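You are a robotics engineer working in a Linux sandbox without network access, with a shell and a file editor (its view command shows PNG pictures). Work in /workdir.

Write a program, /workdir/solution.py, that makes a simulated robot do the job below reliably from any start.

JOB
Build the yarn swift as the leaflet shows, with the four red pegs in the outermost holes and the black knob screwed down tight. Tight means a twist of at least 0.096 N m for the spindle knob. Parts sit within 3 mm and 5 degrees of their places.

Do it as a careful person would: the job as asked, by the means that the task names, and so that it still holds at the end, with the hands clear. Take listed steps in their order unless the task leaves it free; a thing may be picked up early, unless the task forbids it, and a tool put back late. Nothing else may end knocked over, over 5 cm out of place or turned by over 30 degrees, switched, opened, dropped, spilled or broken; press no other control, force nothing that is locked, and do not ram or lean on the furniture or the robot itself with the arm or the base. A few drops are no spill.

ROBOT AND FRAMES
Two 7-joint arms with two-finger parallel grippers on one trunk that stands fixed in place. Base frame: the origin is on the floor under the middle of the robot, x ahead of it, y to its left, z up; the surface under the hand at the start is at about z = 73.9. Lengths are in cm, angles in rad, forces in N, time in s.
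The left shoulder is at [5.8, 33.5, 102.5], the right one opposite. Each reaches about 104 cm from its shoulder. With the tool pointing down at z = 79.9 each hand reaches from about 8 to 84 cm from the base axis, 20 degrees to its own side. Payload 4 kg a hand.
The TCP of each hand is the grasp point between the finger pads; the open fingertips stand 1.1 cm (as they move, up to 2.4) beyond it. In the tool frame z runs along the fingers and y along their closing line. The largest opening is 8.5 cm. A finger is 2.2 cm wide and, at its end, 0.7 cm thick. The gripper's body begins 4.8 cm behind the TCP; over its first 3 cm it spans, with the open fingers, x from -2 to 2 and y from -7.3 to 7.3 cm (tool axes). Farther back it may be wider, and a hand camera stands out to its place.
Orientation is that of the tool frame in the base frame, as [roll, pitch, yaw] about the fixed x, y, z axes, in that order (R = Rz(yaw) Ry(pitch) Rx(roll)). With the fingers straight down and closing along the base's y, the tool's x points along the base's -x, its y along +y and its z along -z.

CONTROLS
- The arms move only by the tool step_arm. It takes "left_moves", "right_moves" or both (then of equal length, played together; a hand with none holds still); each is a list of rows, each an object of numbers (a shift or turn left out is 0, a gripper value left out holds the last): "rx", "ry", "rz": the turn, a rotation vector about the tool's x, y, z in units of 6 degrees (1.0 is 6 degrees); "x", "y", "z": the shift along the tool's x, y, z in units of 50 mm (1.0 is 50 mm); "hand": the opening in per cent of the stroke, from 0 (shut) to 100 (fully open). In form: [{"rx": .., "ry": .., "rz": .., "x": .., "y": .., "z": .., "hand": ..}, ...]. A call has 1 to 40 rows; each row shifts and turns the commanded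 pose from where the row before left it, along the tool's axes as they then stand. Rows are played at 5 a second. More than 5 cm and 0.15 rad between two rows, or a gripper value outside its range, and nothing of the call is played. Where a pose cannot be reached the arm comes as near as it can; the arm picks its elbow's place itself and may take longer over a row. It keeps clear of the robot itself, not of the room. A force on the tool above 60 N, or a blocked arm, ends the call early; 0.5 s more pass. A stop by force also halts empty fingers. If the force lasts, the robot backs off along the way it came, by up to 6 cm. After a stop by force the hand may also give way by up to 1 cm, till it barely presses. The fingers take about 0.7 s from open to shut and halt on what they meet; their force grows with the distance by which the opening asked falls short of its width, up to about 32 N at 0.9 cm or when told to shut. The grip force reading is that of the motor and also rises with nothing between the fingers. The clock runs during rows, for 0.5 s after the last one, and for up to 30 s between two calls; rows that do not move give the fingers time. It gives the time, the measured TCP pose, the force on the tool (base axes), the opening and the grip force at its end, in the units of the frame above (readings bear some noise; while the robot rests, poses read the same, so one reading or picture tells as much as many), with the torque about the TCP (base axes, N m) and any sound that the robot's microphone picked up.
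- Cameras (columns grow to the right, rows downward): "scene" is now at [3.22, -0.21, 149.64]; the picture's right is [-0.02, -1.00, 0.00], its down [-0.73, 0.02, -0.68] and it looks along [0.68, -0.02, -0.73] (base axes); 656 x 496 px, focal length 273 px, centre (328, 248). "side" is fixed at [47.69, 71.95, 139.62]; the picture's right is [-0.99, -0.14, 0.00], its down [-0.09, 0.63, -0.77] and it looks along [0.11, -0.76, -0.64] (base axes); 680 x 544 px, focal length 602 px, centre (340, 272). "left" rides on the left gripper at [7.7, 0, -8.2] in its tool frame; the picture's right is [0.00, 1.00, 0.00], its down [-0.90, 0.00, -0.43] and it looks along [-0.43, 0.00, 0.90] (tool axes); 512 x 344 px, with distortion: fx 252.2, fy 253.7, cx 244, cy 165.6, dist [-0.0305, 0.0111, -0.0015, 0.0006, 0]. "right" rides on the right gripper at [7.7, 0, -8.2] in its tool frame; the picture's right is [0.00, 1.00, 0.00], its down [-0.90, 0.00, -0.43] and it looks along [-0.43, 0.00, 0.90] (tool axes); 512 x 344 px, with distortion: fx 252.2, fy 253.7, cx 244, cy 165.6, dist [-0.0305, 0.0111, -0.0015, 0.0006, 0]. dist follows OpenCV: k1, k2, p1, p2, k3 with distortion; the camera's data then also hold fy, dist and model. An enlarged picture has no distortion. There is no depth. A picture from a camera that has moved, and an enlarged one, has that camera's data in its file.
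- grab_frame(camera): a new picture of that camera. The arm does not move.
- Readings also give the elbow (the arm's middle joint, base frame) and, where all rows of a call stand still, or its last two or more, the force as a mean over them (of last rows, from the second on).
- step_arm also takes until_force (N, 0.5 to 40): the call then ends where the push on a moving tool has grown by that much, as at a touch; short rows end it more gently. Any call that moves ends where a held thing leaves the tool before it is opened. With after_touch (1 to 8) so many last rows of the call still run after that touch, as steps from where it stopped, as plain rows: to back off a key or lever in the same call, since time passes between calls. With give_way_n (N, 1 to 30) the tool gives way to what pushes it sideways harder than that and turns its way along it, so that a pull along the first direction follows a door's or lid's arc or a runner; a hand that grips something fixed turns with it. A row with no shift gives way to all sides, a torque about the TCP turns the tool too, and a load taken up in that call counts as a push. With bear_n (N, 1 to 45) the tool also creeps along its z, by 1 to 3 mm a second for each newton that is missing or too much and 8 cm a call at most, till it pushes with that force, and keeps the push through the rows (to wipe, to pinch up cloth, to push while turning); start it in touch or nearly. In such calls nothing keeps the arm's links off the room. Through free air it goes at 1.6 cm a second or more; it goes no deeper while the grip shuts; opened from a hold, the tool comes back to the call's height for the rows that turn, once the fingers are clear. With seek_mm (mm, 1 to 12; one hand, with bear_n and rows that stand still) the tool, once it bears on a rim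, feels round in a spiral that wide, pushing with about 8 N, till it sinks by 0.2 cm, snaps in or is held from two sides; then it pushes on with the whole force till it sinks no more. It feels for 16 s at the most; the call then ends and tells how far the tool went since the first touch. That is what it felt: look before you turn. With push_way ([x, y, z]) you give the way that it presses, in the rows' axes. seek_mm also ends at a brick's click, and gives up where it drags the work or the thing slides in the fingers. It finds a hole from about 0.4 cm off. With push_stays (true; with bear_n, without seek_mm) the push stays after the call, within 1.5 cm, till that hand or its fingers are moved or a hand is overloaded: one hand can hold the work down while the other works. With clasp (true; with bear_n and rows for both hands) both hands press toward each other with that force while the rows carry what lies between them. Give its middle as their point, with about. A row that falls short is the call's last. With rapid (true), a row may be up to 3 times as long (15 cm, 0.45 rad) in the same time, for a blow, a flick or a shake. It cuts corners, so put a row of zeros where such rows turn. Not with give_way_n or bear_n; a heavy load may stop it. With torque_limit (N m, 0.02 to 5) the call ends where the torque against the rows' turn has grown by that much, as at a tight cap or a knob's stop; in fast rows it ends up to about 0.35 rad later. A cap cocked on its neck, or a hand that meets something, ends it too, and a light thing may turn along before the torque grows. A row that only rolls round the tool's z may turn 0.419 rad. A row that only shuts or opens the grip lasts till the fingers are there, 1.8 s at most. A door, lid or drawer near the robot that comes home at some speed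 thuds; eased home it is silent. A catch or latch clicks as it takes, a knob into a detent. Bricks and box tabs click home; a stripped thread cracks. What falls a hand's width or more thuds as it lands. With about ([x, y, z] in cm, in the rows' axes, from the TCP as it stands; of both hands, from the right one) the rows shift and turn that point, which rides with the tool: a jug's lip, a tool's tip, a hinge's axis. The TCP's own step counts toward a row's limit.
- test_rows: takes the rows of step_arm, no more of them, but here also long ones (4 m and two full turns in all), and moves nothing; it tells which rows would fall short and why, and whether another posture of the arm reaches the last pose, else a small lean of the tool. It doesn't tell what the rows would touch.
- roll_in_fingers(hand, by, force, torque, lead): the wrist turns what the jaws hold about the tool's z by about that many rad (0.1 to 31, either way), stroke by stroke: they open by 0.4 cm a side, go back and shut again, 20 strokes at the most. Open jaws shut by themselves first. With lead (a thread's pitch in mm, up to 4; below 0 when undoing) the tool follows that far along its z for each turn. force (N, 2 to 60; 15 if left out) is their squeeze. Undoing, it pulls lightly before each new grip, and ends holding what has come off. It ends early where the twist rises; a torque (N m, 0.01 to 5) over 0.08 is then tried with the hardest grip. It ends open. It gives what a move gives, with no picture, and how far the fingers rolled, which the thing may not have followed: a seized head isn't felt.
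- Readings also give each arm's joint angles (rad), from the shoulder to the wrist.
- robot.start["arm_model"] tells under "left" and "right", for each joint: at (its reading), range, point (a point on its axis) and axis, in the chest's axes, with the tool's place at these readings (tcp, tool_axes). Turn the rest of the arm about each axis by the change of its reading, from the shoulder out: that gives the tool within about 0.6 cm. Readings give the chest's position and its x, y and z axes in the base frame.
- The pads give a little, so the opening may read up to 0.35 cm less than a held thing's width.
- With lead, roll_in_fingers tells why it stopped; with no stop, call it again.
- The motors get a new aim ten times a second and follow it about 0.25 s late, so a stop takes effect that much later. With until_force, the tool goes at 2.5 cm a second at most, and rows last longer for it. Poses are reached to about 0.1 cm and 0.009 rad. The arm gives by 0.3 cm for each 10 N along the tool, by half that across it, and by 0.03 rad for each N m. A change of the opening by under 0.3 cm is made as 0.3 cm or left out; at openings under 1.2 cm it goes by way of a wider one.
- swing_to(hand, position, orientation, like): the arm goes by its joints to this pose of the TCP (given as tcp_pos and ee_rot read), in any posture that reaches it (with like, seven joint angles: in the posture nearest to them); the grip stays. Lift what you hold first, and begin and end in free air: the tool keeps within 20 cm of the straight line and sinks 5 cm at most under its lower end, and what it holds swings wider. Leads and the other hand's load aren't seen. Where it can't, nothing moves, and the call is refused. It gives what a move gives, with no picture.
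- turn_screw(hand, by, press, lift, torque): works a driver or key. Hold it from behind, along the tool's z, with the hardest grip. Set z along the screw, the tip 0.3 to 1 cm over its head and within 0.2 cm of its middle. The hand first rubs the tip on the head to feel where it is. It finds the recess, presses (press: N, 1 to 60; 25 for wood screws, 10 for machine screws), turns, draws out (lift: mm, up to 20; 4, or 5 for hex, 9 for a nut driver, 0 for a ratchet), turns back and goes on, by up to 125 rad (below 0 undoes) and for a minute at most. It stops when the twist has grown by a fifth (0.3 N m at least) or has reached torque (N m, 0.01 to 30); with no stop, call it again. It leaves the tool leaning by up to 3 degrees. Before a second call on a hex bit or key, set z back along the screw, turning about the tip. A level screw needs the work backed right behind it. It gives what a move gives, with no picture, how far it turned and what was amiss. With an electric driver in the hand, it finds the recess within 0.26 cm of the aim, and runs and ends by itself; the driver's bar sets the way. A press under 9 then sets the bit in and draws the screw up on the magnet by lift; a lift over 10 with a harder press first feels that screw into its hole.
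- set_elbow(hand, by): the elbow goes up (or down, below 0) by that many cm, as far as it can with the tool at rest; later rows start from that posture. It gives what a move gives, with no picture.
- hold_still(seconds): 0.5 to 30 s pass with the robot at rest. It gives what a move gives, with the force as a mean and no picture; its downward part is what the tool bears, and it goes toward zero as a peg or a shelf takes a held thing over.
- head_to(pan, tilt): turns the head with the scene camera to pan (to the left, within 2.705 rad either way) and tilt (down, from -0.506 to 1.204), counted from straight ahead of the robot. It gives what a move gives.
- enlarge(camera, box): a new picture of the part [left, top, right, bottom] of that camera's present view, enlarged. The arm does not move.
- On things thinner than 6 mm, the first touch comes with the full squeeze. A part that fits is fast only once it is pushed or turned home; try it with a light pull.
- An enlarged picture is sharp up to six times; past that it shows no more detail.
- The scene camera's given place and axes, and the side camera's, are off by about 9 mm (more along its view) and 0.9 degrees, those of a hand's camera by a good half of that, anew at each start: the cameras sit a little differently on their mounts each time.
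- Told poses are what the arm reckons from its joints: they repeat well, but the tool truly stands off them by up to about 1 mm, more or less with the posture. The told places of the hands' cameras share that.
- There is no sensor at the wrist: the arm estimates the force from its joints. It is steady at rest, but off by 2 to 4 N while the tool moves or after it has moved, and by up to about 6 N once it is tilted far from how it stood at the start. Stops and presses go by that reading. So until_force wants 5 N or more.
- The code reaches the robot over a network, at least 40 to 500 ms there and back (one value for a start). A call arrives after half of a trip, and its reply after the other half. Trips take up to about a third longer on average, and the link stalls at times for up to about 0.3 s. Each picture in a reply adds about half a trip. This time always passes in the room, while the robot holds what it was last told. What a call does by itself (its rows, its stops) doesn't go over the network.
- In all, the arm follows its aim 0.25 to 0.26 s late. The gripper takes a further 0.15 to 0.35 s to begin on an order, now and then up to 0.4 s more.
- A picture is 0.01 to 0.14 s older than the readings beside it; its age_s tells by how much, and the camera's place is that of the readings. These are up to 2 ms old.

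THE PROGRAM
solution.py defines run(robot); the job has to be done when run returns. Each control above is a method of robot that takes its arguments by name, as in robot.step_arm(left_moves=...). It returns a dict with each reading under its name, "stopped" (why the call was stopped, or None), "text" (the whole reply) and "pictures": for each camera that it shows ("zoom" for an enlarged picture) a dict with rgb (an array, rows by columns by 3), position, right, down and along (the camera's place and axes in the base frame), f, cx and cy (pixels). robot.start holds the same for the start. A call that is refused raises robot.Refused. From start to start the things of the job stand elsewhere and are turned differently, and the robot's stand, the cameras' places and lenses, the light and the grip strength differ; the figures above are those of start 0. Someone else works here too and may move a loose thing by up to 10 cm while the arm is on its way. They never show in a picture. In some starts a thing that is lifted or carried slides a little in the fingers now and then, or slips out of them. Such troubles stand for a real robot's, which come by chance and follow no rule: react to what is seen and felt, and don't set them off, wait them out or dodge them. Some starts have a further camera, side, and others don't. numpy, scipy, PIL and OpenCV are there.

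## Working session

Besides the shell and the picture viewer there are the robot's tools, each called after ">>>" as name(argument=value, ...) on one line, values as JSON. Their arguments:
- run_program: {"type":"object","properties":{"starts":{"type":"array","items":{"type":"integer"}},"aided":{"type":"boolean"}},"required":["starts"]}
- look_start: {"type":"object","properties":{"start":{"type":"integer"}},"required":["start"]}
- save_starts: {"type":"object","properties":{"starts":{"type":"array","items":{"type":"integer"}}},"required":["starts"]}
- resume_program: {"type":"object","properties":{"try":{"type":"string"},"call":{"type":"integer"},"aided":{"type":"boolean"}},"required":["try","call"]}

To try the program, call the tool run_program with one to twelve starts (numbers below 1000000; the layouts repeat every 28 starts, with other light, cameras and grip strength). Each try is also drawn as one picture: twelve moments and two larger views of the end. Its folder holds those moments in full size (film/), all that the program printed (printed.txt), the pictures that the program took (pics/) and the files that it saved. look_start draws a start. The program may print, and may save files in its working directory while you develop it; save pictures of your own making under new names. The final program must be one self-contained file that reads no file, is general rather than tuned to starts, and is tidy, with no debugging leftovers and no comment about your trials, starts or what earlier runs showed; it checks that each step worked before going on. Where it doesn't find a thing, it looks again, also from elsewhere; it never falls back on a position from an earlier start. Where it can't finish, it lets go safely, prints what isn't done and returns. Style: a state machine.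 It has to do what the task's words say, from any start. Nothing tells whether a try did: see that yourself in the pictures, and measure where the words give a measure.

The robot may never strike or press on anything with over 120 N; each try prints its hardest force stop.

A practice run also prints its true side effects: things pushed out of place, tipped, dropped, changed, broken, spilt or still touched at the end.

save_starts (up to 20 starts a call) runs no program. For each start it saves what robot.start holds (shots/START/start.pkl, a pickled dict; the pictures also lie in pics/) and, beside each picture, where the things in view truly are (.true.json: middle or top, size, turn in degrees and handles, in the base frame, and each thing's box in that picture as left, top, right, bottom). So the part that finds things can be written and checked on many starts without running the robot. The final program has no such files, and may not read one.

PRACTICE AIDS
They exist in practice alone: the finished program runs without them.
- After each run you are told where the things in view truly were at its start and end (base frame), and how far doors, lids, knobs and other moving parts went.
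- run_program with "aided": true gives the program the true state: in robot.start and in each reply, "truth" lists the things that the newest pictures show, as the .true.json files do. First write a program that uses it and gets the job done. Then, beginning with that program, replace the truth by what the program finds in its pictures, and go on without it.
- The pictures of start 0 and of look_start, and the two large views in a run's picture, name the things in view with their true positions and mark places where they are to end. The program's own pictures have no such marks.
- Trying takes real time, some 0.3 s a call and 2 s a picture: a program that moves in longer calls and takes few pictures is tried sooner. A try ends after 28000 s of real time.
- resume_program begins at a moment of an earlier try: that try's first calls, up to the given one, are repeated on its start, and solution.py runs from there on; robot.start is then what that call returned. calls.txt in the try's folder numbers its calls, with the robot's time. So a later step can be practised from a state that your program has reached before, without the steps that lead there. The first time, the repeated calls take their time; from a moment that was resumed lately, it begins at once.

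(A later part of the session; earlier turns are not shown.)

```bash
cd /workdir && cat src/g_plan.py src/h_scene.py src/i_route.py src/j_watch.py
```

```text
# ---------------------------------------------------------------- planning

LEANS = np.array([0, -8, -15, -22, -28, -34]) * DEG
WIDE_LEANS = np.arange(-60, 41, 5) * DEG  # for a part that has fallen over


def may_lean(lean):
    return WIDE_LEANS[0] - 3 * DEG < lean < WIDE_LEANS[-1] + 3 * DEG


def opening_for(part):
    return GRIPS[part.kind][1] * part.scale + 1.5


class Planner:
    """Chooses how an arm takes a part and how it sets it down, among obstacles."""

    def __init__(self, obstacles, part):
        self.obstacles, self.part = obstacles, part
        self.hand = gripper_skin(opening_for(part))

    def strain(self, arm, stance, coming_from):
        """The cost of a stance; infinite where it is out of reach or the open hand has no room."""
        if not (may_lean(stance.lean) and arm.reaches(stance)):
            return np.inf
        room = self.obstacles.room(carried(stance.tool, self.hand))
        easy_lean = -15 * DEG if self.part.kind == "peg" else 0
        return np.inf if room < 0.05 else (
            ((stance.lean - easy_lean) / (20 * DEG)) ** 2 + 3 * max(0, 1.2 - room) ** 2
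            + ((stance.heading - arm.inward(stance.place)) / (90 * DEG)) ** 2
            + 0.5 * min(abs(stance.heading - coming_from), 0.5) + 2 * (arm.bend(stance) < arm.LEAST_BEND))

    def grasp(self, arm, heading, lean, goal):
        """The stance that takes the part with the fingertips clear of the ground here and at the goal."""
        part, axes = self.part, tool_axes(heading, lean)
        height, width, bite = np.array(GRIPS[part.kind]) * part.scale
        aside = BAR_GRIP * np.sign(part.pose[:3, 0] @ level(heading)) if isinstance(part, Bar) else 0
        point = carried(part.pose, (aside, 0, height))
        pads = point + np.outer((-0.5, 0.5), axes[:, 1]) * opening_for(part)
        depth = point[2] - max(part.shape[:, 2].min(), *self.obstacles.tray.floor(pads)) - 0.2
        last_lean = lean + tipping(part.axis, heading) * goal.upright
        if depth < 0.1 + 0.45 * abs(np.sin(2 * lean)) or not may_lean(last_lean):
            return None
        bite = min(bite, (depth - PAD * abs(np.sin(lean))) / np.cos(lean))
        if goal.upright:
            bite = min(bite, (height - 0.2 - PAD * abs(np.sin(last_lean))) / np.cos(last_lean))
        return arm.standing(point + axes[:, 2] * (bite - fingertip(width)), heading, lean)

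    @staticmethod
    def placing(arm, load, goal, heading):
        """The stance near this heading in which the load comes to stand as the goal does."""
        lean = nearest(np.arctan2(-load.axis[0], -load.axis[2]) - tipping(goal.axis, heading), 0)
        if isinstance(load, Bar):
            held = load.at(pose(axes=tool_axes(heading, lean)) @ load.pose)
            heading += nearest(goal.heading - held.heading, 0, np.pi)
        return arm.standing(goal.place - tool_axes(heading, lean) @ load.place, heading, lean)

    def placings(self, arm, load, goal, coming_from):
        """The possible placings with their costs, the best first."""
        stances = (self.placing(arm, load, goal, heading) for heading in goal.headings())
        costs = ((self.strain(arm, stance, coming_from), stance) for stance in stances)
        return cheapest(entry for entry in costs if entry[0] < np.inf)

    def transfers(self, arms, goal):
        """The possible ways to bring the part to the goal, as (cost, arm, grasp, placing), the best first."""
        found = []
        for arm, lean in itertools.product(arms, LEANS if self.part.axis[2] > 0.9 else WIDE_LEANS):
            grasps = filter(None, (self.grasp(arm, heading, lean, goal) for heading in self.part.headings()))
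            costs = [(self.strain(arm, grasp, arm.stance.heading), grasp) for grasp in grasps]
            for cost, grasp in cheapest(costs)[:2]:
                if cost < np.inf:
                    load = self.part.at(seen_from(grasp.tool, self.part.pose))
                    cost += 0.5 * (length(arm.stance.place - grasp.place) > 20)
                    found += [(cost + more, arm, grasp, placing)
                              for more, placing in self.placings(arm, load, goal, grasp.heading)[:1]]
        return cheapest(found)


def lookouts(arm, point, across, tray, things):
    """Stances from which the arm's camera sees a point from low down, best at right angles to `across`."""
    lean, slope = 25 * DEG, 0.32
    obstacles, hand, sights = Obstacles(tray, things), gripper_skin(WIDE_OPEN), point + ring(1.5, 1.0, 12)
    found = []
    for heading, distance in itertools.product(np.arange(36) * 10 * DEG, range(36, 72, 7)):
        eye = point + distance * (slope * UP - level(heading))
        stance = arm.standing(eye - tool_axes(heading, lean) @ arm.mount[:3, 3], heading, lean)
        on_own_side = arm.sign * (eye - point)[1] > 8
        if on_own_side and arm.reaches(stance, 0) and obstacles.room(carried(stance.tool, hand)) > 3.5:
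            hidden = np.any([thing.hides(eye, sights) for thing in things], axis=0).mean()
            found.append((4 * np.cos(heading - across) ** 2 + distance / 20 + 10 * hidden, stance))
    return [stance for _, stance in cheapest(found)]


def free_spots(obstacles, radius, cell):
    """Places on the mat with this much room round them."""
    spots = obstacles.tray.grid(-radius, cell).reshape(-1, 3)
    return spots[obstacles.beside(spots).min(1) > radius]


def best_cross(arms, tray, spot, scale, things):
    """The cost and heading of the best way for the pale arm to lie on a spindle at this spot."""
    loose = [thing for thing in things if thing.kind not in ("foot", "collar", "pale")]
    beside_pale = Obstacles(tray, loose).beside
    beside_dark = Obstacles(tray, [thing for thing in loose if thing.kind != "dark"]).beside
    pegs = np.array([thing.place for thing in things if thing.kind == "peg"])
    pegger = min(arms, key=lambda arm: arm.span(pegs).sum())
    costs = {}
    for heading in np.arange(0, np.pi, 5 * DEG):
        ways = level(heading), level(heading + np.pi / 2)
        ends = np.array([[spot - way * scale * BAR_LENGTH / 2, spot + way * scale * BAR_LENGTH / 2] for way in ways])
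        gaps = np.array([beside(line(*pair, 1.0)).min() for beside, pair in zip((beside_pale, beside_dark), ends)])
        holes = spot + (ends.reshape(4, 3) - spot) * 2 * HOLE_PLACES[-1] / BAR_LENGTH
        costs[heading] = (25 * np.sum(np.maximum(0, 5.5 - gaps) ** 2) + 1000 * (gaps.min() < 2.2)
                          + np.sum(np.maximum(0, pegger.span(holes) - 72) ** 2)
                          + np.sum(np.maximum(0, -tray.margin(holes)) ** 2))
    return min(zip(costs.values(), costs))


def best_spot(arms, tray, foot, things):
    """Where the foot should stand, so that every part can be brought there and the knob screwed from above."""
    def cost(spot):
        if min(arm.span(spot) for arm in arms) > 67:
            return np.inf
        spans = [min(max(arm.span(spot), arm.span(thing.place)) for arm in arms)
                 for thing in things if thing.kind in ("collar", "knob", "dark")]
        moving = length((spot - foot.place)[:2])
        return (best_cross(arms, tray, spot, foot.scale, things)[0] + np.sum(np.maximum(0, np.array(spans) - 72) ** 2)
                + (moving > 0) * (250 + 5 * moving))

    return min([foot.place, *free_spots(Obstacles(tray, things), FOOT_RADIUS * foot.scale + 1.2, 1.5)], key=cost)


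# ---------------------------------------------------------------- the swift

class Seat(NamedTuple):
    """Where a part goes: on which part, where in that part's frame, and how far in from the first touch."""
    base: str
    place: tuple
    depth: float

    def mouth(self, base):
        return base.world(self.place + UP * self.depth)


def on_spindle(height, recess=0.0):
    return Seat("foot", (0, 0, height), SPINDLE_TOP - recess - height)


def in_hole(bar, side):
    return Seat(bar, (side * HOLE_PLACES[-1], 0, BAR_HEIGHT - TENON), TENON)


SEATS = {  # in the leaflet's order
    "collar": on_spindle(FOOT_HEIGHT),
    "pale": on_spindle(FOOT_HEIGHT + COLLAR_HEIGHT),
    "dark": on_spindle(FOOT_HEIGHT + COLLAR_HEIGHT, BAR_HEIGHT / 2),
    "knob": on_spindle(SPINDLE_TOP - 0.5),
    "peg 1": in_hole("dark", -1), "peg 2": in_hole("dark", 1),
    "peg 3": in_hole("pale", -1), "peg 4": in_hole("pale", 1),
}
THREAD_PITCH, THREAD_LENGTH = 0.125, 0.78


def kind_of(name):
    return name.split()[0]


class Scene:
    """What is known of the kit: where the loose parts were last seen, and what is put together."""

    def __init__(self, tray, scale=1.0, bars=()):
        self.tray, self.scale = tray, scale
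        self.loose = {bar.kind: Bar(bar.kind, bar.pose, scale) for bar in bars}
        self.seated, self.tight, self.cross_heading = [], False, 0.0
        self.dark_tip = 0.0  # a single peg may weigh its end of the dark arm down
        self.stands = []  # the block that the pegs come in
        self.doubted = []  # places at which a close look found nothing

    def missing(self):
        return [name for name in ("foot", *self.waiting()) if name not in self.loose]

    def waiting(self):
        return [name for name in SEATS if name not in self.seated]

    def forget(self, name):
        self.loose.pop(name, None)
        self.seated = [other for other in self.seated if other != name]

    def note_seated(self, name):
        self.forget(name)
        self.seated.append(name)

    def part(self, name):
        return self.on_seat(name) if name in self.seated else self.loose[name]

    def on_seat(self, name):
        seat, axes = SEATS[name], turn(UP * self.cross_heading)
        base = self.part(seat.base)
        place = base.world(seat.place - UP * THREAD_LENGTH * (name == "knob" and self.tight))
        if name == "dark":
            axes = axes @ turn(UP * np.pi / 2) @ turn([0, self.dark_tip, 0])
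        return new_part(kind_of(name), pose(place, base.pose[:3, :3] if isinstance(base, Bar) else axes), self.scale)

    def goal(self, name):
        """A part as it is to be held on its seat: level, even if that is tipped."""
        part = self.on_seat(name)
        return part.at(pose(part.place, turn(UP * bearing(part.pose[:3, 0]))))

    def after(self, turned=0.0, **moved):
        """The scene as it will be once the cross is turned or loose parts are moved."""
        twin = copy.copy(self)
        twin.cross_heading, twin.loose = self.cross_heading + turned, {**self.loose, **moved}
        return twin

    def things(self, *but):
        names = [*self.loose, *(self.seated if "foot" in self.loose else ())]
        return [self.part(name) for name in names if name not in but] + self.stands

    def obstacles(self, *but):
        return Obstacles(self.tray, self.things(*but))

    def spots(self, name, near):
        """The part as it might rest on free places of the mat, the nearest places first."""
        part, obstacles = new_part(kind_of(name), pose(), self.scale), self.obstacles(name)
        headings = {"peg": (0, 45, 90, 135), "pale": (90, 82, 98), "dark": (90, 82, 98)}.get(part.kind, (0,))
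        ways = [way for heading in headings for way in attitudes(part.kind, self.tray.heading + heading * DEG)]
        ways = list({axes.tobytes(): (axes, height) for axes, height in ways}.values())
        places = free_spots(obstacles, *((2.5, 1.5) if isinstance(part, Bar) else (4.5, 3.0)))
        for place, (axes, height) in itertools.product(sorted(places, key=lambda place: length(place - near)), ways):
            spot = part.at(pose(place + (UP * height - axes[:, 2] * part.height / 2) * self.scale, axes))
            if obstacles.beside(spot.shape).min() > 1 and self.tray.margin(spot.shape).min() > 0.5:
                yield spot


# ---------------------------------------------------------------- getting a part to its seat

class Push(NamedTuple):
    """A stroke of the shut fingertips against a part, with the scene as it is at each point of their path."""
    name: str
    path: list
    scenes: list

    def stroke(self, arms):
        """The best arm and stances for it, or None."""
        hand, found = gripper_skin(0), []
        obstacles = [self.scenes[0].obstacles()] + [scene.obstacles(self.name) for scene in self.scenes[1:]]
        for arm, quarter, lean in itertools.product(arms, range(4), WIDE_LEANS[::3]):
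            inward = arm.inward(self.path[0])
            heading = nearest(bearing(self.path[-1] - self.path[0]) + quarter * np.pi / 2, inward)
            to_tcp = UP * PAD * abs(np.sin(lean)) - tool_axes(heading, lean)[:, 2] * fingertip(0)
            stances = [Stance(point + to_tcp, heading, lean) for point in self.path]
            if all(map(arm.reaches, stances)):
                room = min(things.room(carried(stance.tool, hand)) for things, stance in zip(obstacles, stances))
                found += [(2 * lean ** 2 + 0.1 * abs(heading - inward) - min(room, 1), arm, stances)] * bool(room > 0)
        return next(((arm, stances) for _, arm, stances in cheapest(found)[:3]
                     if arm.can_pass(stances[0], stances[-1])), None)


def cross_turns(scene):
    """Pushes against the pale arm that turn the cross without its meeting anything."""
    hub = scene.part("pale").place
    in_the_way = Obstacles(scene.tray, [part for part in scene.things("foot", *scene.seated)
                                        if part.shape[:, 2].max() > hub[2] - 0.3])
    cross = np.vstack([scene.part(name).shape for name in ("pale", "dark") if name in scene.seated]) - hub
    for sense, side, size in itertools.product((-1, 1), (0, np.pi), range(15, 121, 15)):
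        angles = sense * np.arange(-10, size + 1, 5) * DEG
        if all(in_the_way.room(hub + cross @ turn(-UP * angle)) > 0.7 for angle in angles[3:]):
            beside_arm = scene.cross_heading + side + angles - sense * 17 * DEG
            yield Push("pale", [hub + 0.4 * UP + 10 * level(heading) for heading in beside_arm],
                       [scene.after(angle * (angle * sense > 0)) for angle in angles])


def shoves(scene, name):
    """Pushes that slide a small part away from whatever it lies against."""
    part, others = scene.loose[name], scene.obstacles(name, *scene.seated)
    for heading, aside in itertools.product(bearing(part.axis) + np.arange(12) * 30 * DEG, (0, -0.9, 0.9)):
        way, stretches = level(heading), np.arange(-1.0, 6)
        behind = part.middle + way * (((part.shape - part.middle) @ way).min() - 1.2) + np.cross(UP, way) * aside
        path = behind + np.outer(stretches, way)
        path[:, 2] = max(part.shape[:, 2].min(), scene.tray.floor(path[:, None] + ring(1.5, 0, 8)).max()) + 0.25
        parts = [part.moved(way * max(stretch, 0)) for stretch in stretches]
        gaps = [(moved.shape[:, 2] - others.ground(moved.shape)).min() for moved in parts]
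        if min(gaps) > min(gaps[0], 0) - 0.1 and gaps[-1] > -0.2:
            yield Push(name, list(path), [scene.after(**{name: moved}) for moved in parts])


class Route:
    """The ways in which a loose part can get to a goal: at once, by a stopover on the mat, or after a push."""

    def __init__(self, arms, scene, name, goal=None):
        self.arms, self.scene, self.name = arms, scene, name
        self.part, self.goal, self.obstacles = scene.loose[name], goal or scene.goal(name), scene.obstacles(name)
        self.cross = Obstacles(scene.tray, [scene.part(name) for name in ("pale", "dark") if name in scene.seated])

    def transfers(self, part, goal):
        under_cross = (self.cross.ground(part.shape, 0.8) > part.shape[:, 2].max() + 0.5).any()
        return [] if under_cross else Planner(self.obstacles, part).transfers(self.arms, goal)

    def cost(self):
        return min((way[0] for way in self.transfers(self.part, self.goal)), default=100 + self.crowding())

    def crowding(self):
        return np.sum(np.maximum(0, 8 - self.obstacles.beside(self.part.middle[None])) ** 2)

    def way(self, part=None, goal=None):
        """The best arm and grasp for one carry, or None."""
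        for _, arm, grasp, placing in self.transfers(part or self.part, goal or self.goal)[:8]:
            if arm.can_pass(grasp.shifted(UP * 7), grasp, placing.shifted(UP * 6), placing):
                return arm, grasp
        return None

    def stopover(self, tries=400):
        """A place and attitude on the mat by way of which two carries do it, or None."""
        spots = (spot for spot in self.scene.spots(self.name, (self.part.place + self.goal.place) / 2)
                 if -0.3 < spot.axis[2] < self.part.axis[2] + 1.3)
        return next((spot for spot in itertools.islice(spots, tries if self.way(goal=self.part) else 0)
                     if self.transfers(spot, self.goal) and self.way(goal=spot) and self.way(part=spot)), None)

    def push(self, attempt):
        """A push that opens a way, or failing that a different one each attempt, with its arm and stances."""
        pushes = [*(cross_turns(self.scene) if "pale" in self.scene.seated else ()),
                  *(shoves(self.scene, self.name) if isinstance(self.part, Turned) else ())]
        routes = [Route(self.arms, push.scenes[-1], self.name) for push in pushes]
        ranked = cheapest((route.crowding() + 0.3 * len(push.path) + 30 * (push.name == self.name), push, route)
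                          for push, route in zip(pushes, routes))
        possible = []
        for _, push, route in ranked:
            stroke = push.stroke(self.arms)
            if stroke and (route.way() or len(possible) < 8 and route.stopover(40)):
                return push, *stroke
            possible += [(push, *stroke)] if stroke else []
        if not possible:
            raise Setback(f"there is no way to bring the {self.name} to its seat")
        possible = [entry for entry in possible if entry[0].name == self.name] or possible
        return possible[attempt % len(possible)]


# ---------------------------------------------------------------- watching a part go in

class Watcher:
    """The free hand's camera, standing to one side, where it sees how high the arm's load is over its seat."""

    def __init__(self, camera, arm, scene, name):
        self.camera, self.arm, self.seat, self.bias = camera, arm, SEATS[name], np.zeros(3)
        self.base, self.others = scene.part(self.seat.base), scene.things(name, self.seat.base)
        self.on_base = seen_from(self.base.pose, scene.on_seat(name).pose)
        views = [self.look(self.base.shape), self.look(around(self.mouth, 4))]
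        tilt = np.array([1, 2, 1.5]) * DEG * isinstance(self.base, Bar)
        self.base = sure(fit(self.base, views, [0.4] * 3, tilt, self.base.pose[:3, :3],
                             hidden_by=[arm.held if arm.load else scene.on_seat(name)]))
        self.outward = self.base.pose[:3, 0] * self.seat.place[0] * self.base.scale
        self.level = self.mouth[2] - self.outward[2] * (self.outward[2] > 0.12)  # a peg may tip the other end up

    @property
    def mouth(self):
        return self.seat.mouth(self.base)

    @property
    def axis(self):
        """The way that the seat points: up, or a little inward on the raised end of a bar."""
        return UP + self.outward * min(self.pressed + 0.1, 0) / HOLE_PLACES[-1] ** 2

    @property
    def aside(self):
        """The level way from the load's lower end to the seat's axis."""
        return (self.mouth - self.axis * max(self.entered, 0) - self.arm.held.place) * (1, 1, 0)

    @property
    def entered(self):
        return self.mouth[2] - self.arm.held.place[2]

    @property
    def pressed(self):
        """How far the mouth lies under its height on a level base."""
        return self.level + self.bias[2] - self.mouth[2]

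    def look(self, points):
        view = self.camera.look(points - self.bias)
        view.told = pose(self.bias) @ view.told
        view.hidden_by = view.hidden_by + self.arm.camera.hidden_by + self.others
        return view

    def agree_on(self, base):
        """From now on sees the seat just where another camera has measured it."""
        shift = self.seat.mouth(base) - self.mouth
        self.base, self.bias = self.base.moved(shift), self.bias + shift

    def follow(self):
        """Measures a base that may tip anew, and the load as far as it is in sight."""
        arm, base = self.arm, self.base
        own_eye, view, held = arm.camera.look().eye, self.look(around(self.mouth + 2 * UP, 3.5)), arm.held
        if isinstance(base, Bar):
            self.base = first_clear(fit(base, [view], [0.03] * 3, np.array([0.3, 0.7, 0.2]) * play * DEG,
                                        base.pose[:3, :3], hidden_by=[held], tries=play) for play in (1, 3))
        own_sight = tool_axes(arm.stance.heading, -tipping(own_eye - held.middle, arm.stance.heading))
        free = self.entered < 0.5
        seen = fit(held, [view], (0.12, 0.02, 0.3 if free else 0.01), np.array([0.3, 3, 0.3]) * DEG, own_sight,
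                   hidden_by=[self.base], tries=int(free))
        arm.held = seen if seen.quality > SURE else held

    def height_of(self, part):
        """How far over its seat a part that was let go is seen to stand; infinite if it is not there."""
        goal = part.at(self.base.pose @ self.on_base)
        tilt = np.array([1, 1, 1.5]) * DEG * isinstance(part, Bar) + np.array([1, 1, 0]) * DEG * (part.kind == "peg")
        seen = fit(goal, [self.look(goal.close_up)], (0.08, 0.08, 0.5), tilt, about=goal.place,
                   hidden_by=[self.base.moved(-0.35 * UP)])
        miss = seen.place - goal.place
        return miss[2] if seen.quality > SURE and length(miss[:2]) < 0.4 else np.inf
```

```bash
cd /workdir && cat src/k_job.py
```

```text
# ---------------------------------------------------------------- the job

MAT_HEIGHT = 74.5  # a first guess, until the hand cameras have measured it
KNOB_TORQUE = 0.15  # N m
MOST_MISSES, MOST_STEPS, MOST_SETBACKS = 6, 50, 25


class State(enum.Enum):
    CALIBRATE, SURVEY, CHOOSE, PUSH, FETCH, SET_DOWN, LINE_UP, INSERT, SEAT, VERIFY, TIGHTEN, RECOVER, END = range(13)


class Builder:
    """The state machine: each state is the method of its name, which returns the next state."""

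    def __init__(self, robot):
        self.robot, self.head = robot, Camera(robot, "scene")
        self.arms = [Arm(robot, "left"), Arm(robot, "right")]
        self.scene, self.calibrated = Scene(None), False
        self.arm, self.name = self.arms[0], "foot"  # the hand at work and its part
        self.spot = None  # that part's goal on the mat, if it is not to go on its seat yet
        self.unchecked, self.checked = set(), set()  # seats that need a close look, and that have just had one
        self.watcher, self.misses, self.steps, self.setbacks = None, 0, 0, 0

    def run(self):
        state = State.CALIBRATE
        while state is not State.END and self.setbacks <= MOST_SETBACKS and self.steps <= MOST_STEPS:
            try:
                state = getattr(self, state.name.lower())()
            except (Setback, self.robot.Refused) as trouble:
                print(f"{state.name.lower()}: {trouble}")
                state, self.setbacks = State.RECOVER, self.setbacks + 1
        self.stand_down()
        undone = [f"seating the {name}" for name in self.scene.waiting()]
        undone += [] if self.scene.tight else ["tightening the knob"]
        print("Not done: " + ", ".join(undone) if undone else "The yarn swift is built.")

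    # ------------------------------------------------------------ states

    def calibrate(self):
        """Measures the cameras' errors, the kit's scale and the mat's height on the two arms of the kit."""
        self.rest()
        self.robot.head_to(pan=0.0, tilt=0.85)
        self.head.error = np.eye(4)
        whole = self.head.look()
        self.scene = Scene(Tray(whole, MAT_HEIGHT))
        rough = [bar.at(pose(whole.on_plane(whole.project(bar.place), MAT_HEIGHT), turn(UP * bar.heading)))
                 for bar in self.bars_from_afar(whole)]
        bars = [self.calibrate_arm(arm, bar) for arm, bar in zip(self.arms, rough)]
        scale, height = np.mean([(bar.scale, bar.place[2]) for bar in bars], axis=0)
        self.scene.scale = scale
        self.rest()
        whole = self.head.look()
        calibrate_head(whole, self.bars_from_afar(whole), bars)
        self.scene, self.calibrated = Scene(Tray(whole, height), scale, bars), True
        return State.SURVEY

    def survey(self):
        """With the hands clear, looks whether all is as it was left, and searches for what is missing."""
        scene, tray = self.scene, self.scene.tray
        self.rest()
        whole = self.head.look()
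        self.confirm("foot")
        self.look_for(["foot"], self.head, whole)
        if "foot" in scene.loose:
            if "pale" in scene.seated:
                self.find_cross(whole)
            for name in SEATS:
                if name not in self.unchecked | self.checked:
                    self.confirm(name)
            if self.unchecked:
                self.arm, self.name, self.spot = self.arms[self.setbacks % 2], min(self.unchecked), None
                return State.VERIFY
        self.look_for(scene.missing(), self.head, whole)
        across, swing = tray.half[1] * level(tray.heading + np.pi / 2), (0, 50, -50, 100, -100)[self.setbacks % 5]
        for arm, side in itertools.product(self.arms, (0.15, 0.75)):
            if scene.missing() and self.aim(arm, tray.centre + arm.sign * side * across, swing * DEG, -25 * DEG, 38):
                self.look_for(scene.missing(), arm.camera, arm.camera.look())
        if scene.missing():
            raise Setback("not found: " + ", ".join(scene.missing()))
        scene.stands = scene.stands or [new_part("stand", part.pose, scene.scale) for part in scene.loose.values()
                                        if part.kind == "peg" and part.upright]
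        return State.CHOOSE

    def choose(self):
        """Settles the next step, in the leaflet's order."""
        scene, foot, self.spot = self.scene, self.scene.loose["foot"], None
        self.steps, self.checked = self.steps + 1, set()
        if not scene.seated:
            spot = best_spot(self.arms, scene.tray, foot, scene.things("foot"))
            if length(spot - foot.place) > 1:
                self.name, self.spot = "foot", foot.at(pose(spot))
                return State.FETCH
        if "knob" in scene.seated and not scene.tight:
            self.name = "knob"
            return State.TIGHTEN
        if not scene.waiting():
            return State.END
        self.name = scene.waiting()[0]
        if self.name == "pale":
            scene.cross_heading = best_cross(self.arms, scene.tray, foot.place, scene.scale, scene.things())[1]
        if kind_of(self.name) == "peg":
            self.pair_peg_and_hole()
        if self.route().way():
            return State.FETCH
        self.spot = self.route().stopover()
        return State.FETCH if self.spot else State.PUSH

    def push(self):
        """Makes room round a part that no hand can take: turns the cross, or slides the part away."""
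        push, self.arm, stances = self.route().push(self.steps)
        self.arm.grip(0)
        self.travel(self.arm, stances[0].shifted(UP * 4))
        self.reach_for(stances[0])
        self.scene = push.scenes[-1]
        self.arm.move(*stances, stances[-2], step=0.35, touch=12)
        self.travel(self.arm, self.arm.stance.shifted(UP * 7))
        return State.SURVEY

    def fetch(self):
        """Goes over the part, looks until it is seen to keep still, and takes it."""
        for _ in range(6):
            before = self.scene.loose[self.name]
            self.arm, grasp = self.best_grasp()
            self.arm.grip(opening_for(before))
            self.travel(self.arm, grasp.shifted(UP * 7))
            part = self.sight()
            heading = min(part.headings(), key=lambda heading: abs(nearest(heading - grasp.heading, 0)))
            if length(part.middle - before.middle) < 0.3 and abs(nearest(heading - grasp.heading, 0)) < 0.2:
                break
        else:
            raise Setback(f"the {self.name} does not keep still")
        arm = self.arm
        self.reach_for(self.planner(part).grasp(arm, heading, grasp.lean, self.goal()) or grasp)
        if isinstance(part, Bar):  # a grip would not tell that an arm was moved along its length
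            sure(settle(part, [arm.camera.look()], 0.2, self.scene.things(self.name)))
        arm.grip(0)
        closing = arm.tool[:3, 1]
        arm.held = part.moved(closing * ((arm.stance.place - part.middle) @ closing))
        self.scene.forget(self.name)
        arm.check_load()
        self.misses = -1
        return State.SET_DOWN if self.spot else State.LINE_UP

    def set_down(self):
        """Carries the load to its spot on the mat and lets go."""
        self.travel(self.arm, self.best_placing())
        with contextlib.suppress(Setback):  # a load that is not seen clearly is set down as it was reckoned
            self.measure_load()
        stance = self.best_placing()
        self.travel(self.arm, stance)
        self.arm.move(stance, step=0.3, touch=8)
        self.let_go()
        self.sight()
        return State.SURVEY

    def line_up(self):
        """Carries the load to its seat and, seen from above and from the side, holds it just over the mouth."""
        self.misses += 1
        if self.misses >= MOST_MISSES:
            raise Setback(f"the {self.name} does not go in")
        arm, stance = self.arm, self.best_placing()
        over = stance.shifted(UP * (SEATS[self.name].depth + 1.2))
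        self.travel(arm, self.clear_of_hole(over) if arm.load.kind == "peg" else over)
        self.watcher = watcher = self.post_watcher()
        watcher.agree_on(self.measure(watcher.base))
        for gap in (1.2, 0.35):
            goal = self.goal()
            stance = Planner.placing(arm, arm.load, goal.moved(watcher.mouth - goal.place), stance.heading)
            arm.move(stance.at_least(arm.stance.place[2]), stance.shifted(UP * gap), step=0.7)
            watcher.follow()
        if arm.load.kind == "peg":
            arm.align(watcher.axis)
            watcher.follow()
        other_aim = 0.06 * level(self.misses * np.pi / 2) * (self.misses > 1)
        for _ in range(10):
            if arm.trim(watcher.aside + other_aim):
                watcher.follow()
        return State.INSERT

    def insert(self):
        """Lowers the load a millimetre at a time until it is seen to go in; from a rim it backs off."""
        watcher = self.watcher
        lowered, step = watcher.entered, 0.1
        while step > 0 or lowered > -0.3:
            self.arm.nudge(-UP * step)
            watcher.follow()
            lowered += step
            if watcher.entered > 0.3:
                return State.SEAT
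            if watcher.pressed > 0.06 or lowered - watcher.entered > 0.3:
                step = -0.2
        return State.LINE_UP

    def seat(self):
        """Sets the load home and lets go."""
        depth = SEATS[self.name].depth * self.scene.scale
        if self.arm.load.kind != "peg":
            self.slide_down_spindle(depth)
        elif not self.sink_peg(depth):
            return State.LINE_UP
        self.unchecked.add(self.name)
        self.let_go()
        return State.VERIFY

    def verify(self):
        """Looks closely whether a part sits on its seat."""
        scene, name, goal = self.scene, self.name, self.goal()
        height = self.post_watcher().height_of(goal)
        self.unchecked.remove(name)
        if height < np.inf:
            self.checked.add(name)
            scene.forget(name)
            scene.loose[name] = goal.moved(UP * height)
        elif goal.kind == "peg":
            scene.forget(name)
        if height > 0.25:
            raise Setback(f"the {name} is not seated")
        scene.note_seated(name)
        return State.SURVEY

    def tighten(self):
        """Screws the knob down until the twist rises, and looks whether it went down."""
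        scene = self.scene
        self.arm = arm = min(self.arms, key=lambda arm: arm.span(self.goal().place))

        def grasp():
            return self.planner(self.goal()).grasp(arm, arm.inward(self.goal().place), 0, self.goal())

        self.rest(but=arm)
        arm.grip(opening_for(self.goal()))
        self.travel(arm, grasp().shifted(UP * 5))
        scene.loose["foot"] = sure(settle(scene.loose["foot"], [arm.camera.look()], 0.4, scene.things("foot"), 0.1))
        self.reach_for(grasp())
        for _ in range(5):
            stopped = arm.read(self.robot.roll_in_fingers(hand=arm.side, by=31, force=15, torque=KNOB_TORQUE,
                                                          lead=10 * THREAD_PITCH))["stopped"]
            if stopped:
                break
        self.travel(arm, grasp().shifted(UP * 8))
        height = self.post_watcher().height_of(self.goal())
        if not height < 0.25:
            scene.forget("knob")
        if not (height < -THREAD_LENGTH / 2 and "twist" in (stopped or "")):
            raise Setback("the knob is not tight")
        scene.tight = True
        return State.SURVEY

    def recover(self):
        """After a setback: sets a load down, or notes its loss, and begins anew from what is seen."""
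        arm = self.arm
        arm.wait(1.5)
        self.rest(but=arm)
        if arm.load and arm.holds():
            self.spot = next(filter(self.placings, self.scene.spots(self.name, arm.held.place)), None)
            return State.SET_DOWN if self.spot else State.END
        if arm.load:
            if not self.spot and length((arm.held.place - self.goal().place)[:2]) < 1.5:
                self.unchecked.add(self.name)
            self.let_go()
            if self.name not in self.unchecked:
                self.scene.forget(self.name)
        return State.SURVEY if self.calibrated else State.CALIBRATE

    def stand_down(self):
        """Sets down whatever is still held and takes the hands clear."""
        arm = self.arm
        try:
            if arm.load and arm.holds():
                drop = (arm.held.shape[:, 2] - self.scene.obstacles().ground(arm.held.shape)).min()
                arm.move(arm.stance.shifted(-UP * max(drop, 0)), step=0.5, touch=8)
            if arm.load:
                self.let_go()
            self.rest()
        except (Setback, self.robot.Refused) as trouble:
            print(f"The hands may not be clear: {trouble}")

    # ------------------------------------------------------------ choosing

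    def goal(self):
        """The part at work, posed where it is to go."""
        return self.spot or self.scene.goal(self.name)

    def planner(self, part):
        return Planner(self.scene.obstacles(self.name), part)

    def route(self):
        return Route(self.arms, self.scene, self.name, self.spot)

    def placings(self, goal):
        return self.planner(goal).placings(self.arm, self.arm.load, goal, self.arm.stance.heading)

    def best_grasp(self):
        way = self.route().way()
        if not way:
            raise Setback(f"no hand can take the {self.name} where it is to go")
        self.rest(but=way[0])
        return way

    def best_placing(self):
        for _, stance in self.placings(self.goal())[:8]:
            if self.arm.can_pass(stance.shifted(UP * 6), stance):
                return stance
        raise Setback(f"the hand cannot set the {self.name} down")

    def clear_of_hole(self, over):
        """A stance beyond the hole, in which the peg does not hide it from the hand's camera."""
        arm, rim = self.arm, self.goal().world(ring(1.1, TENON, 12))
        for ahead in np.arange(1.5 + 6 * abs(over.lean), 14):
            stance = over.shifted(1.3 * UP + ahead * level(over.heading))
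            if not arm.load.hides(arm.mount[:3, 3], carried(np.linalg.inv(stance.tool), rim)).any():
                break
        return stance

    def pair_peg_and_hole(self):
        """Takes the farther hole of an arm first, so that no peg is reached over, and the easiest peg for it."""
        scene, loose, waiting = self.scene, self.scene.loose, self.scene.waiting()
        arm = min(self.arms, key=lambda arm: arm.span(loose[self.name].place))
        holes = [name for name in waiting if SEATS[name].base == SEATS[self.name].base]
        self.name = max(holes, key=lambda name: arm.span(scene.on_seat(name).place))
        peg = min(waiting, key=lambda name: Route(self.arms, scene, name, self.goal()).cost())
        loose[self.name], loose[peg] = loose[peg], loose[self.name]

    # ------------------------------------------------------------ moving

    def travel(self, arm, goal):
        """Goes up, across and down, no higher than things on the way require; stays clear above the goal."""
        hand = np.vstack([gripper_skin(arm.opening)] + ([arm.load.shape] if arm.load else []))
        margin, obstacles = 1.2 if isinstance(arm.load, Turned) else 2.2, self.scene.obstacles()

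        def clear_height(stance):
            rise = obstacles.rise(carried(stance.tool, hand), margin)
            return stance.place[2] + rise if rise else 0

        height = max(map(clear_height, [arm.stance, *arm.stance.way_to(goal, 1.5, 0.07)]))
        if arm.load and height > arm.stance.place[2]:
            arm.move(arm.stance.at_least(min(height, arm.stance.place[2] + 2)), step=0.15)
        for stance in (arm.raised(arm.stance, height), arm.raised(goal, height), goal.at_least(clear_height(goal))):
            if length(np.subtract(stance.tool, arm.tool)).max() > 0.1:
                arm.move(stance, step=2.5 if arm.load else 4.0)

    def reach_for(self, grasp):
        arm = self.arm
        arm.move(grasp.at_least(arm.stance.place[2] - 1), grasp, step=0.5, touch=12)
        if length(arm.stance.place - grasp.place) > 0.5:
            raise Setback(f"the hand met something above the {self.name}")

    def slide_down_spindle(self, depth):
        """Goes down, and a little to each side where the load catches on the end of the thread."""
        arm = self.arm
        home = arm.stance.shifted(UP * (self.watcher.entered - depth))
        for attempt in range(12):
            there = home.shifted(0.1 * level(attempt * 135 * DEG) * (attempt > 0))
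            arm.move(there.at_least(arm.stance.place[2] - 0.1), there, step=0.5, touch=8 + attempt)
            if arm.stance.place[2] - home.place[2] < (0.12 if attempt < 3 else 0.3):
                return
        raise Setback(f"the {self.name} sticks on the spindle")

    def sink_peg(self, depth):
        """Lowers a peg in line with its hole till it just bears on the level arm; False if it does not get there."""
        watcher = self.watcher
        for attempt in range(35):
            gap, pressed = depth - watcher.entered, watcher.pressed
            if pressed > -0.1 and gap < (0.1 + 0.008 * attempt if pressed > 0.04 else -0.1):
                return True
            if watcher.entered < 0.1:
                break
            step = -0.1 if pressed > 0.15 else 0.2 if gap - pressed > 0.25 else 0.1
            aside = watcher.aside * (pressed > 0.04 or length(watcher.aside) > 0.06) / 2
            self.arm.align(watcher.axis, aside - UP * step)
            watcher.follow()
        return False

    def let_go(self):
        """Opens the fingers gently and rises off the part."""
        arm = self.arm
        self.scene.loose[self.name], arm.load = arm.held, None
        arm.grip(*(opening_for(self.scene.loose[self.name]) - np.array([1.8, 1.45, 1.1, 0.4])))
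        self.travel(arm, arm.stance.shifted(UP * 8))

    def rest(self, but=None):
        mat = self.scene.tray.centre[2] if self.scene.tray else MAT_HEIGHT
        for arm in self.arms:
            if arm is not but and length(arm.stance.place - arm.rest.place) > 3:
                arm.retire(mat + 19)

    def aim(self, arm, point, swing, lean, distance):
        """Points the hand's camera at a point from well above all parts; False if the arm cannot."""
        heading, height = arm.inward(point) + swing, self.scene.tray.centre[2] + (19 if self.calibrated else 13)
        stances = (arm.standing(point - tool_axes(heading, lean) @ carried(arm.mount, UP * distance), heading, lean)
                   .at_least(height) for lean in np.arange(lean, 1, 2 * DEG))
        stance = next((stance for stance in stances if arm.bend(stance) > arm.LEAST_BEND), None)
        self.rest(but=arm)
        if not (stance and arm.reaches(stance, 0) and arm.can_pass(stance)):
            return False
        arm.move(stance, step=4.0)
        return True

    def post_watcher(self):
        """Sends the free hand to where it sees the seat from the side, across the line of the other's sight."""
        arm, seat, scene = self.arm, SEATS[self.name], self.scene
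        free, mouth = self.arms[arm is self.arms[0]], seat.mouth(scene.part(seat.base))
        stances = lookouts(free, mouth, arm.stance.heading, scene.tray, scene.things(self.name))
        stance = next(filter(free.can_pass, stances[:12]), None)
        if not stance:
            raise Setback(f"the {free.side} hand finds no place to watch from")
        free.grip(WIDE_OPEN)
        self.travel(free, stance)
        return Watcher(free.camera, arm, scene, self.name)

    # ------------------------------------------------------------ looking

    def bars_from_afar(self, whole):
        """The two bars as they fit the uncalibrated head's pictures, from left to right."""
        bars = []
        for kind in ("pale", "dark"):
            for middle, heading in patches(kind, whole, self.scene.tray, [], 3):
                bar = Bar(kind, pose(middle - UP * PATCHES[kind][2], turn(UP * heading)), self.scene.scale)
                view = self.head.look(bar.shape)
                bar = fit_whole_bar(bar, view, (0.7, 0.7, 2.5), view.frame[:3, :3])
                if bar.quality > SURE:
                    bars.append(bar)
                    break
            else:
                raise Setback(f"the {kind} arm is not in sight")
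        return sorted(bars, key=lambda bar: -bar.place[1])

    def calibrate_arm(self, arm, rough):
        """Looks at a bar from several sides, which gives the camera's error and the bar's place and scale."""
        arm.camera.error = np.eye(4)
        self.aim(arm, rough.middle, nearest(rough.heading + np.pi / 2 - arm.inward(rough.middle), 0, np.pi),
                 -20 * DEG, 38)
        view = arm.camera.look()
        first = sure(fit_whole_bar(rough, view, (0.8, 1.5, 1.3), rough.pose[:3, :3]))
        seen = [Edges(first, view, ()).match(0.06)]
        bar = first = first.at(pose(first.place, turn(UP * first.heading)))
        end = min(Bar.holes[[1, 4]], key=lambda hole: abs(arm.span(bar.world(hole)) - 45))
        for point, swing, lean in ((end, 0, -35), (end, -100, 0), (end, 0, 12), (end, 100, 0), (end * 0, 0, -15)):
            if self.aim(arm, bar.world(point), swing * DEG, lean * DEG, 23):
                view = arm.camera.look(around(bar.world(point), 5))
                sighting = fit(bar, [view], (0.8, 0.8, 1), np.array([0.7, 0.7, 1.5]) * DEG, about=bar.world(point))
                if sighting.quality > SURE:
                    seen.append(Edges(sighting, view, ()).match(0.06))
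                    bar = calibrate_hand(arm.camera, seen, first)
        if len(seen) < 5 or bar.quality < 0.7:
            raise Setback(f"the {arm.side} camera's views of the {bar.kind} arm do not agree")
        return bar

    def confirm(self, name):
        """Looks with the head whether a loose part is still there, or whether a peg stands in its hole."""
        scene = self.scene
        if name in scene.loose or kind_of(name) == "peg" and scene.tight:
            part, others = scene.loose.get(name) or scene.on_seat(name), scene.things(name)
            view = self.head.look(part.shape)
            seen = settle(part, [view], 0.5, others, 0.2 if name in scene.loose else 0.5)
            if seen.quality < SURE:
                if name in scene.seated:
                    self.unchecked.add(name)
                elif view.shows(part.shape, others).mean() > 0.4:
                    scene.forget(name)
            elif name not in scene.loose:
                scene.note_seated(name)
            elif length(seen.middle - part.middle) > 0.6:
                scene.loose[name] = scene.tray.surfaced(seen, view.eye)

    def find_cross(self, whole):
        """Looks with the head how the arms have turned on the spindle, and whether the dark one is tipped."""
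        scene = self.scene
        view = self.head.look(scene.part("pale").world(ring(BAR_LENGTH / 2, BAR_HEIGHT)))

        def sighting(name, tilt):
            bar = scene.part(name)
            return fit(bar, [view], [0.25] * 3, np.array(tilt) * DEG, bar.pose[:3, :3], hidden_by=scene.things(name))

        hints = [heading for _, heading in patches("pale", whole, scene.tray, [], 2)]
        for scene.cross_heading in nearest(np.r_[scene.cross_heading, hints], scene.cross_heading, np.pi):
            pale = sighting("pale", (0.5, 1, 3))
            if pale.quality > SURE:
                break
        scene.cross_heading = nearest(sure(pale).heading, scene.cross_heading)
        if scene.tight:
            dark = sighting("dark", (0.3, 2.5, 1))
            scene.dark_tip = -np.arcsin(dark.pose[2, 0]) if dark.quality > SURE else scene.dark_tip

    def look_for(self, names, camera, whole):
        scene = self.scene
        for name in names:
            if name in scene.missing():
                part = search(camera, whole, kind_of(name), scene.tray, scene.scale, scene.things(), scene.doubted)
                scene.loose.update({name: part} if part else {})

    def sight(self):
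        """Measures the part at work from where the hand stands, and follows it if it was moved."""
        scene, camera = self.scene, self.arm.camera
        part = scene.loose.pop(self.name)
        views = [camera.look(), camera.look(part.close_up)]
        seen = settle(part, views, 0.6, scene.things(), 0.5)
        if seen.quality < SURE:
            seen = search(camera, views[0], part.kind, scene.tray, scene.scale, scene.things())
        if not seen:
            scene.doubted.append(part.middle)
            raise Setback(f"the {self.name} is not where it was")
        scene.loose[self.name] = scene.tray.surfaced(seen, views[0].eye)
        return scene.loose[self.name]

    def measure_load(self):
        """Measures how the load sits in the fingers; returns the views."""
        arm, held = self.arm, self.arm.held
        views = [arm.camera.look(), arm.camera.look(held.world(held.focus))]
        tipped = 1 if held.kind in ("collar", "knob") else 4
        arm.held = first_clear(fit(held, views, (0.25 * play, 0.1, 0.3 * play),
                                   np.array([0.5, tipped * play, 0.7]) * DEG, arm.tool[:3, :3], arm.stance.place,
                                   self.scene.things()) for play in (1, 3))
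        return views

    def measure(self, base):
        """Measures the load and, in the same pictures, the base that it is to go on; returns the base."""
        seat = SEATS[self.name]
        views = [*self.measure_load(), self.arm.camera.look(around(seat.mouth(base), 2))]
        tilt = np.array([0.3, 0.3, 1]) * DEG * isinstance(base, Bar)
        return sure(fit(base, views, (0.4, 0.4, 0.15), tilt, about=seat.mouth(base),
                        hidden_by=[self.arm.held, *self.scene.things(seat.base)]))


def run(robot):
    Builder(robot).run()
```

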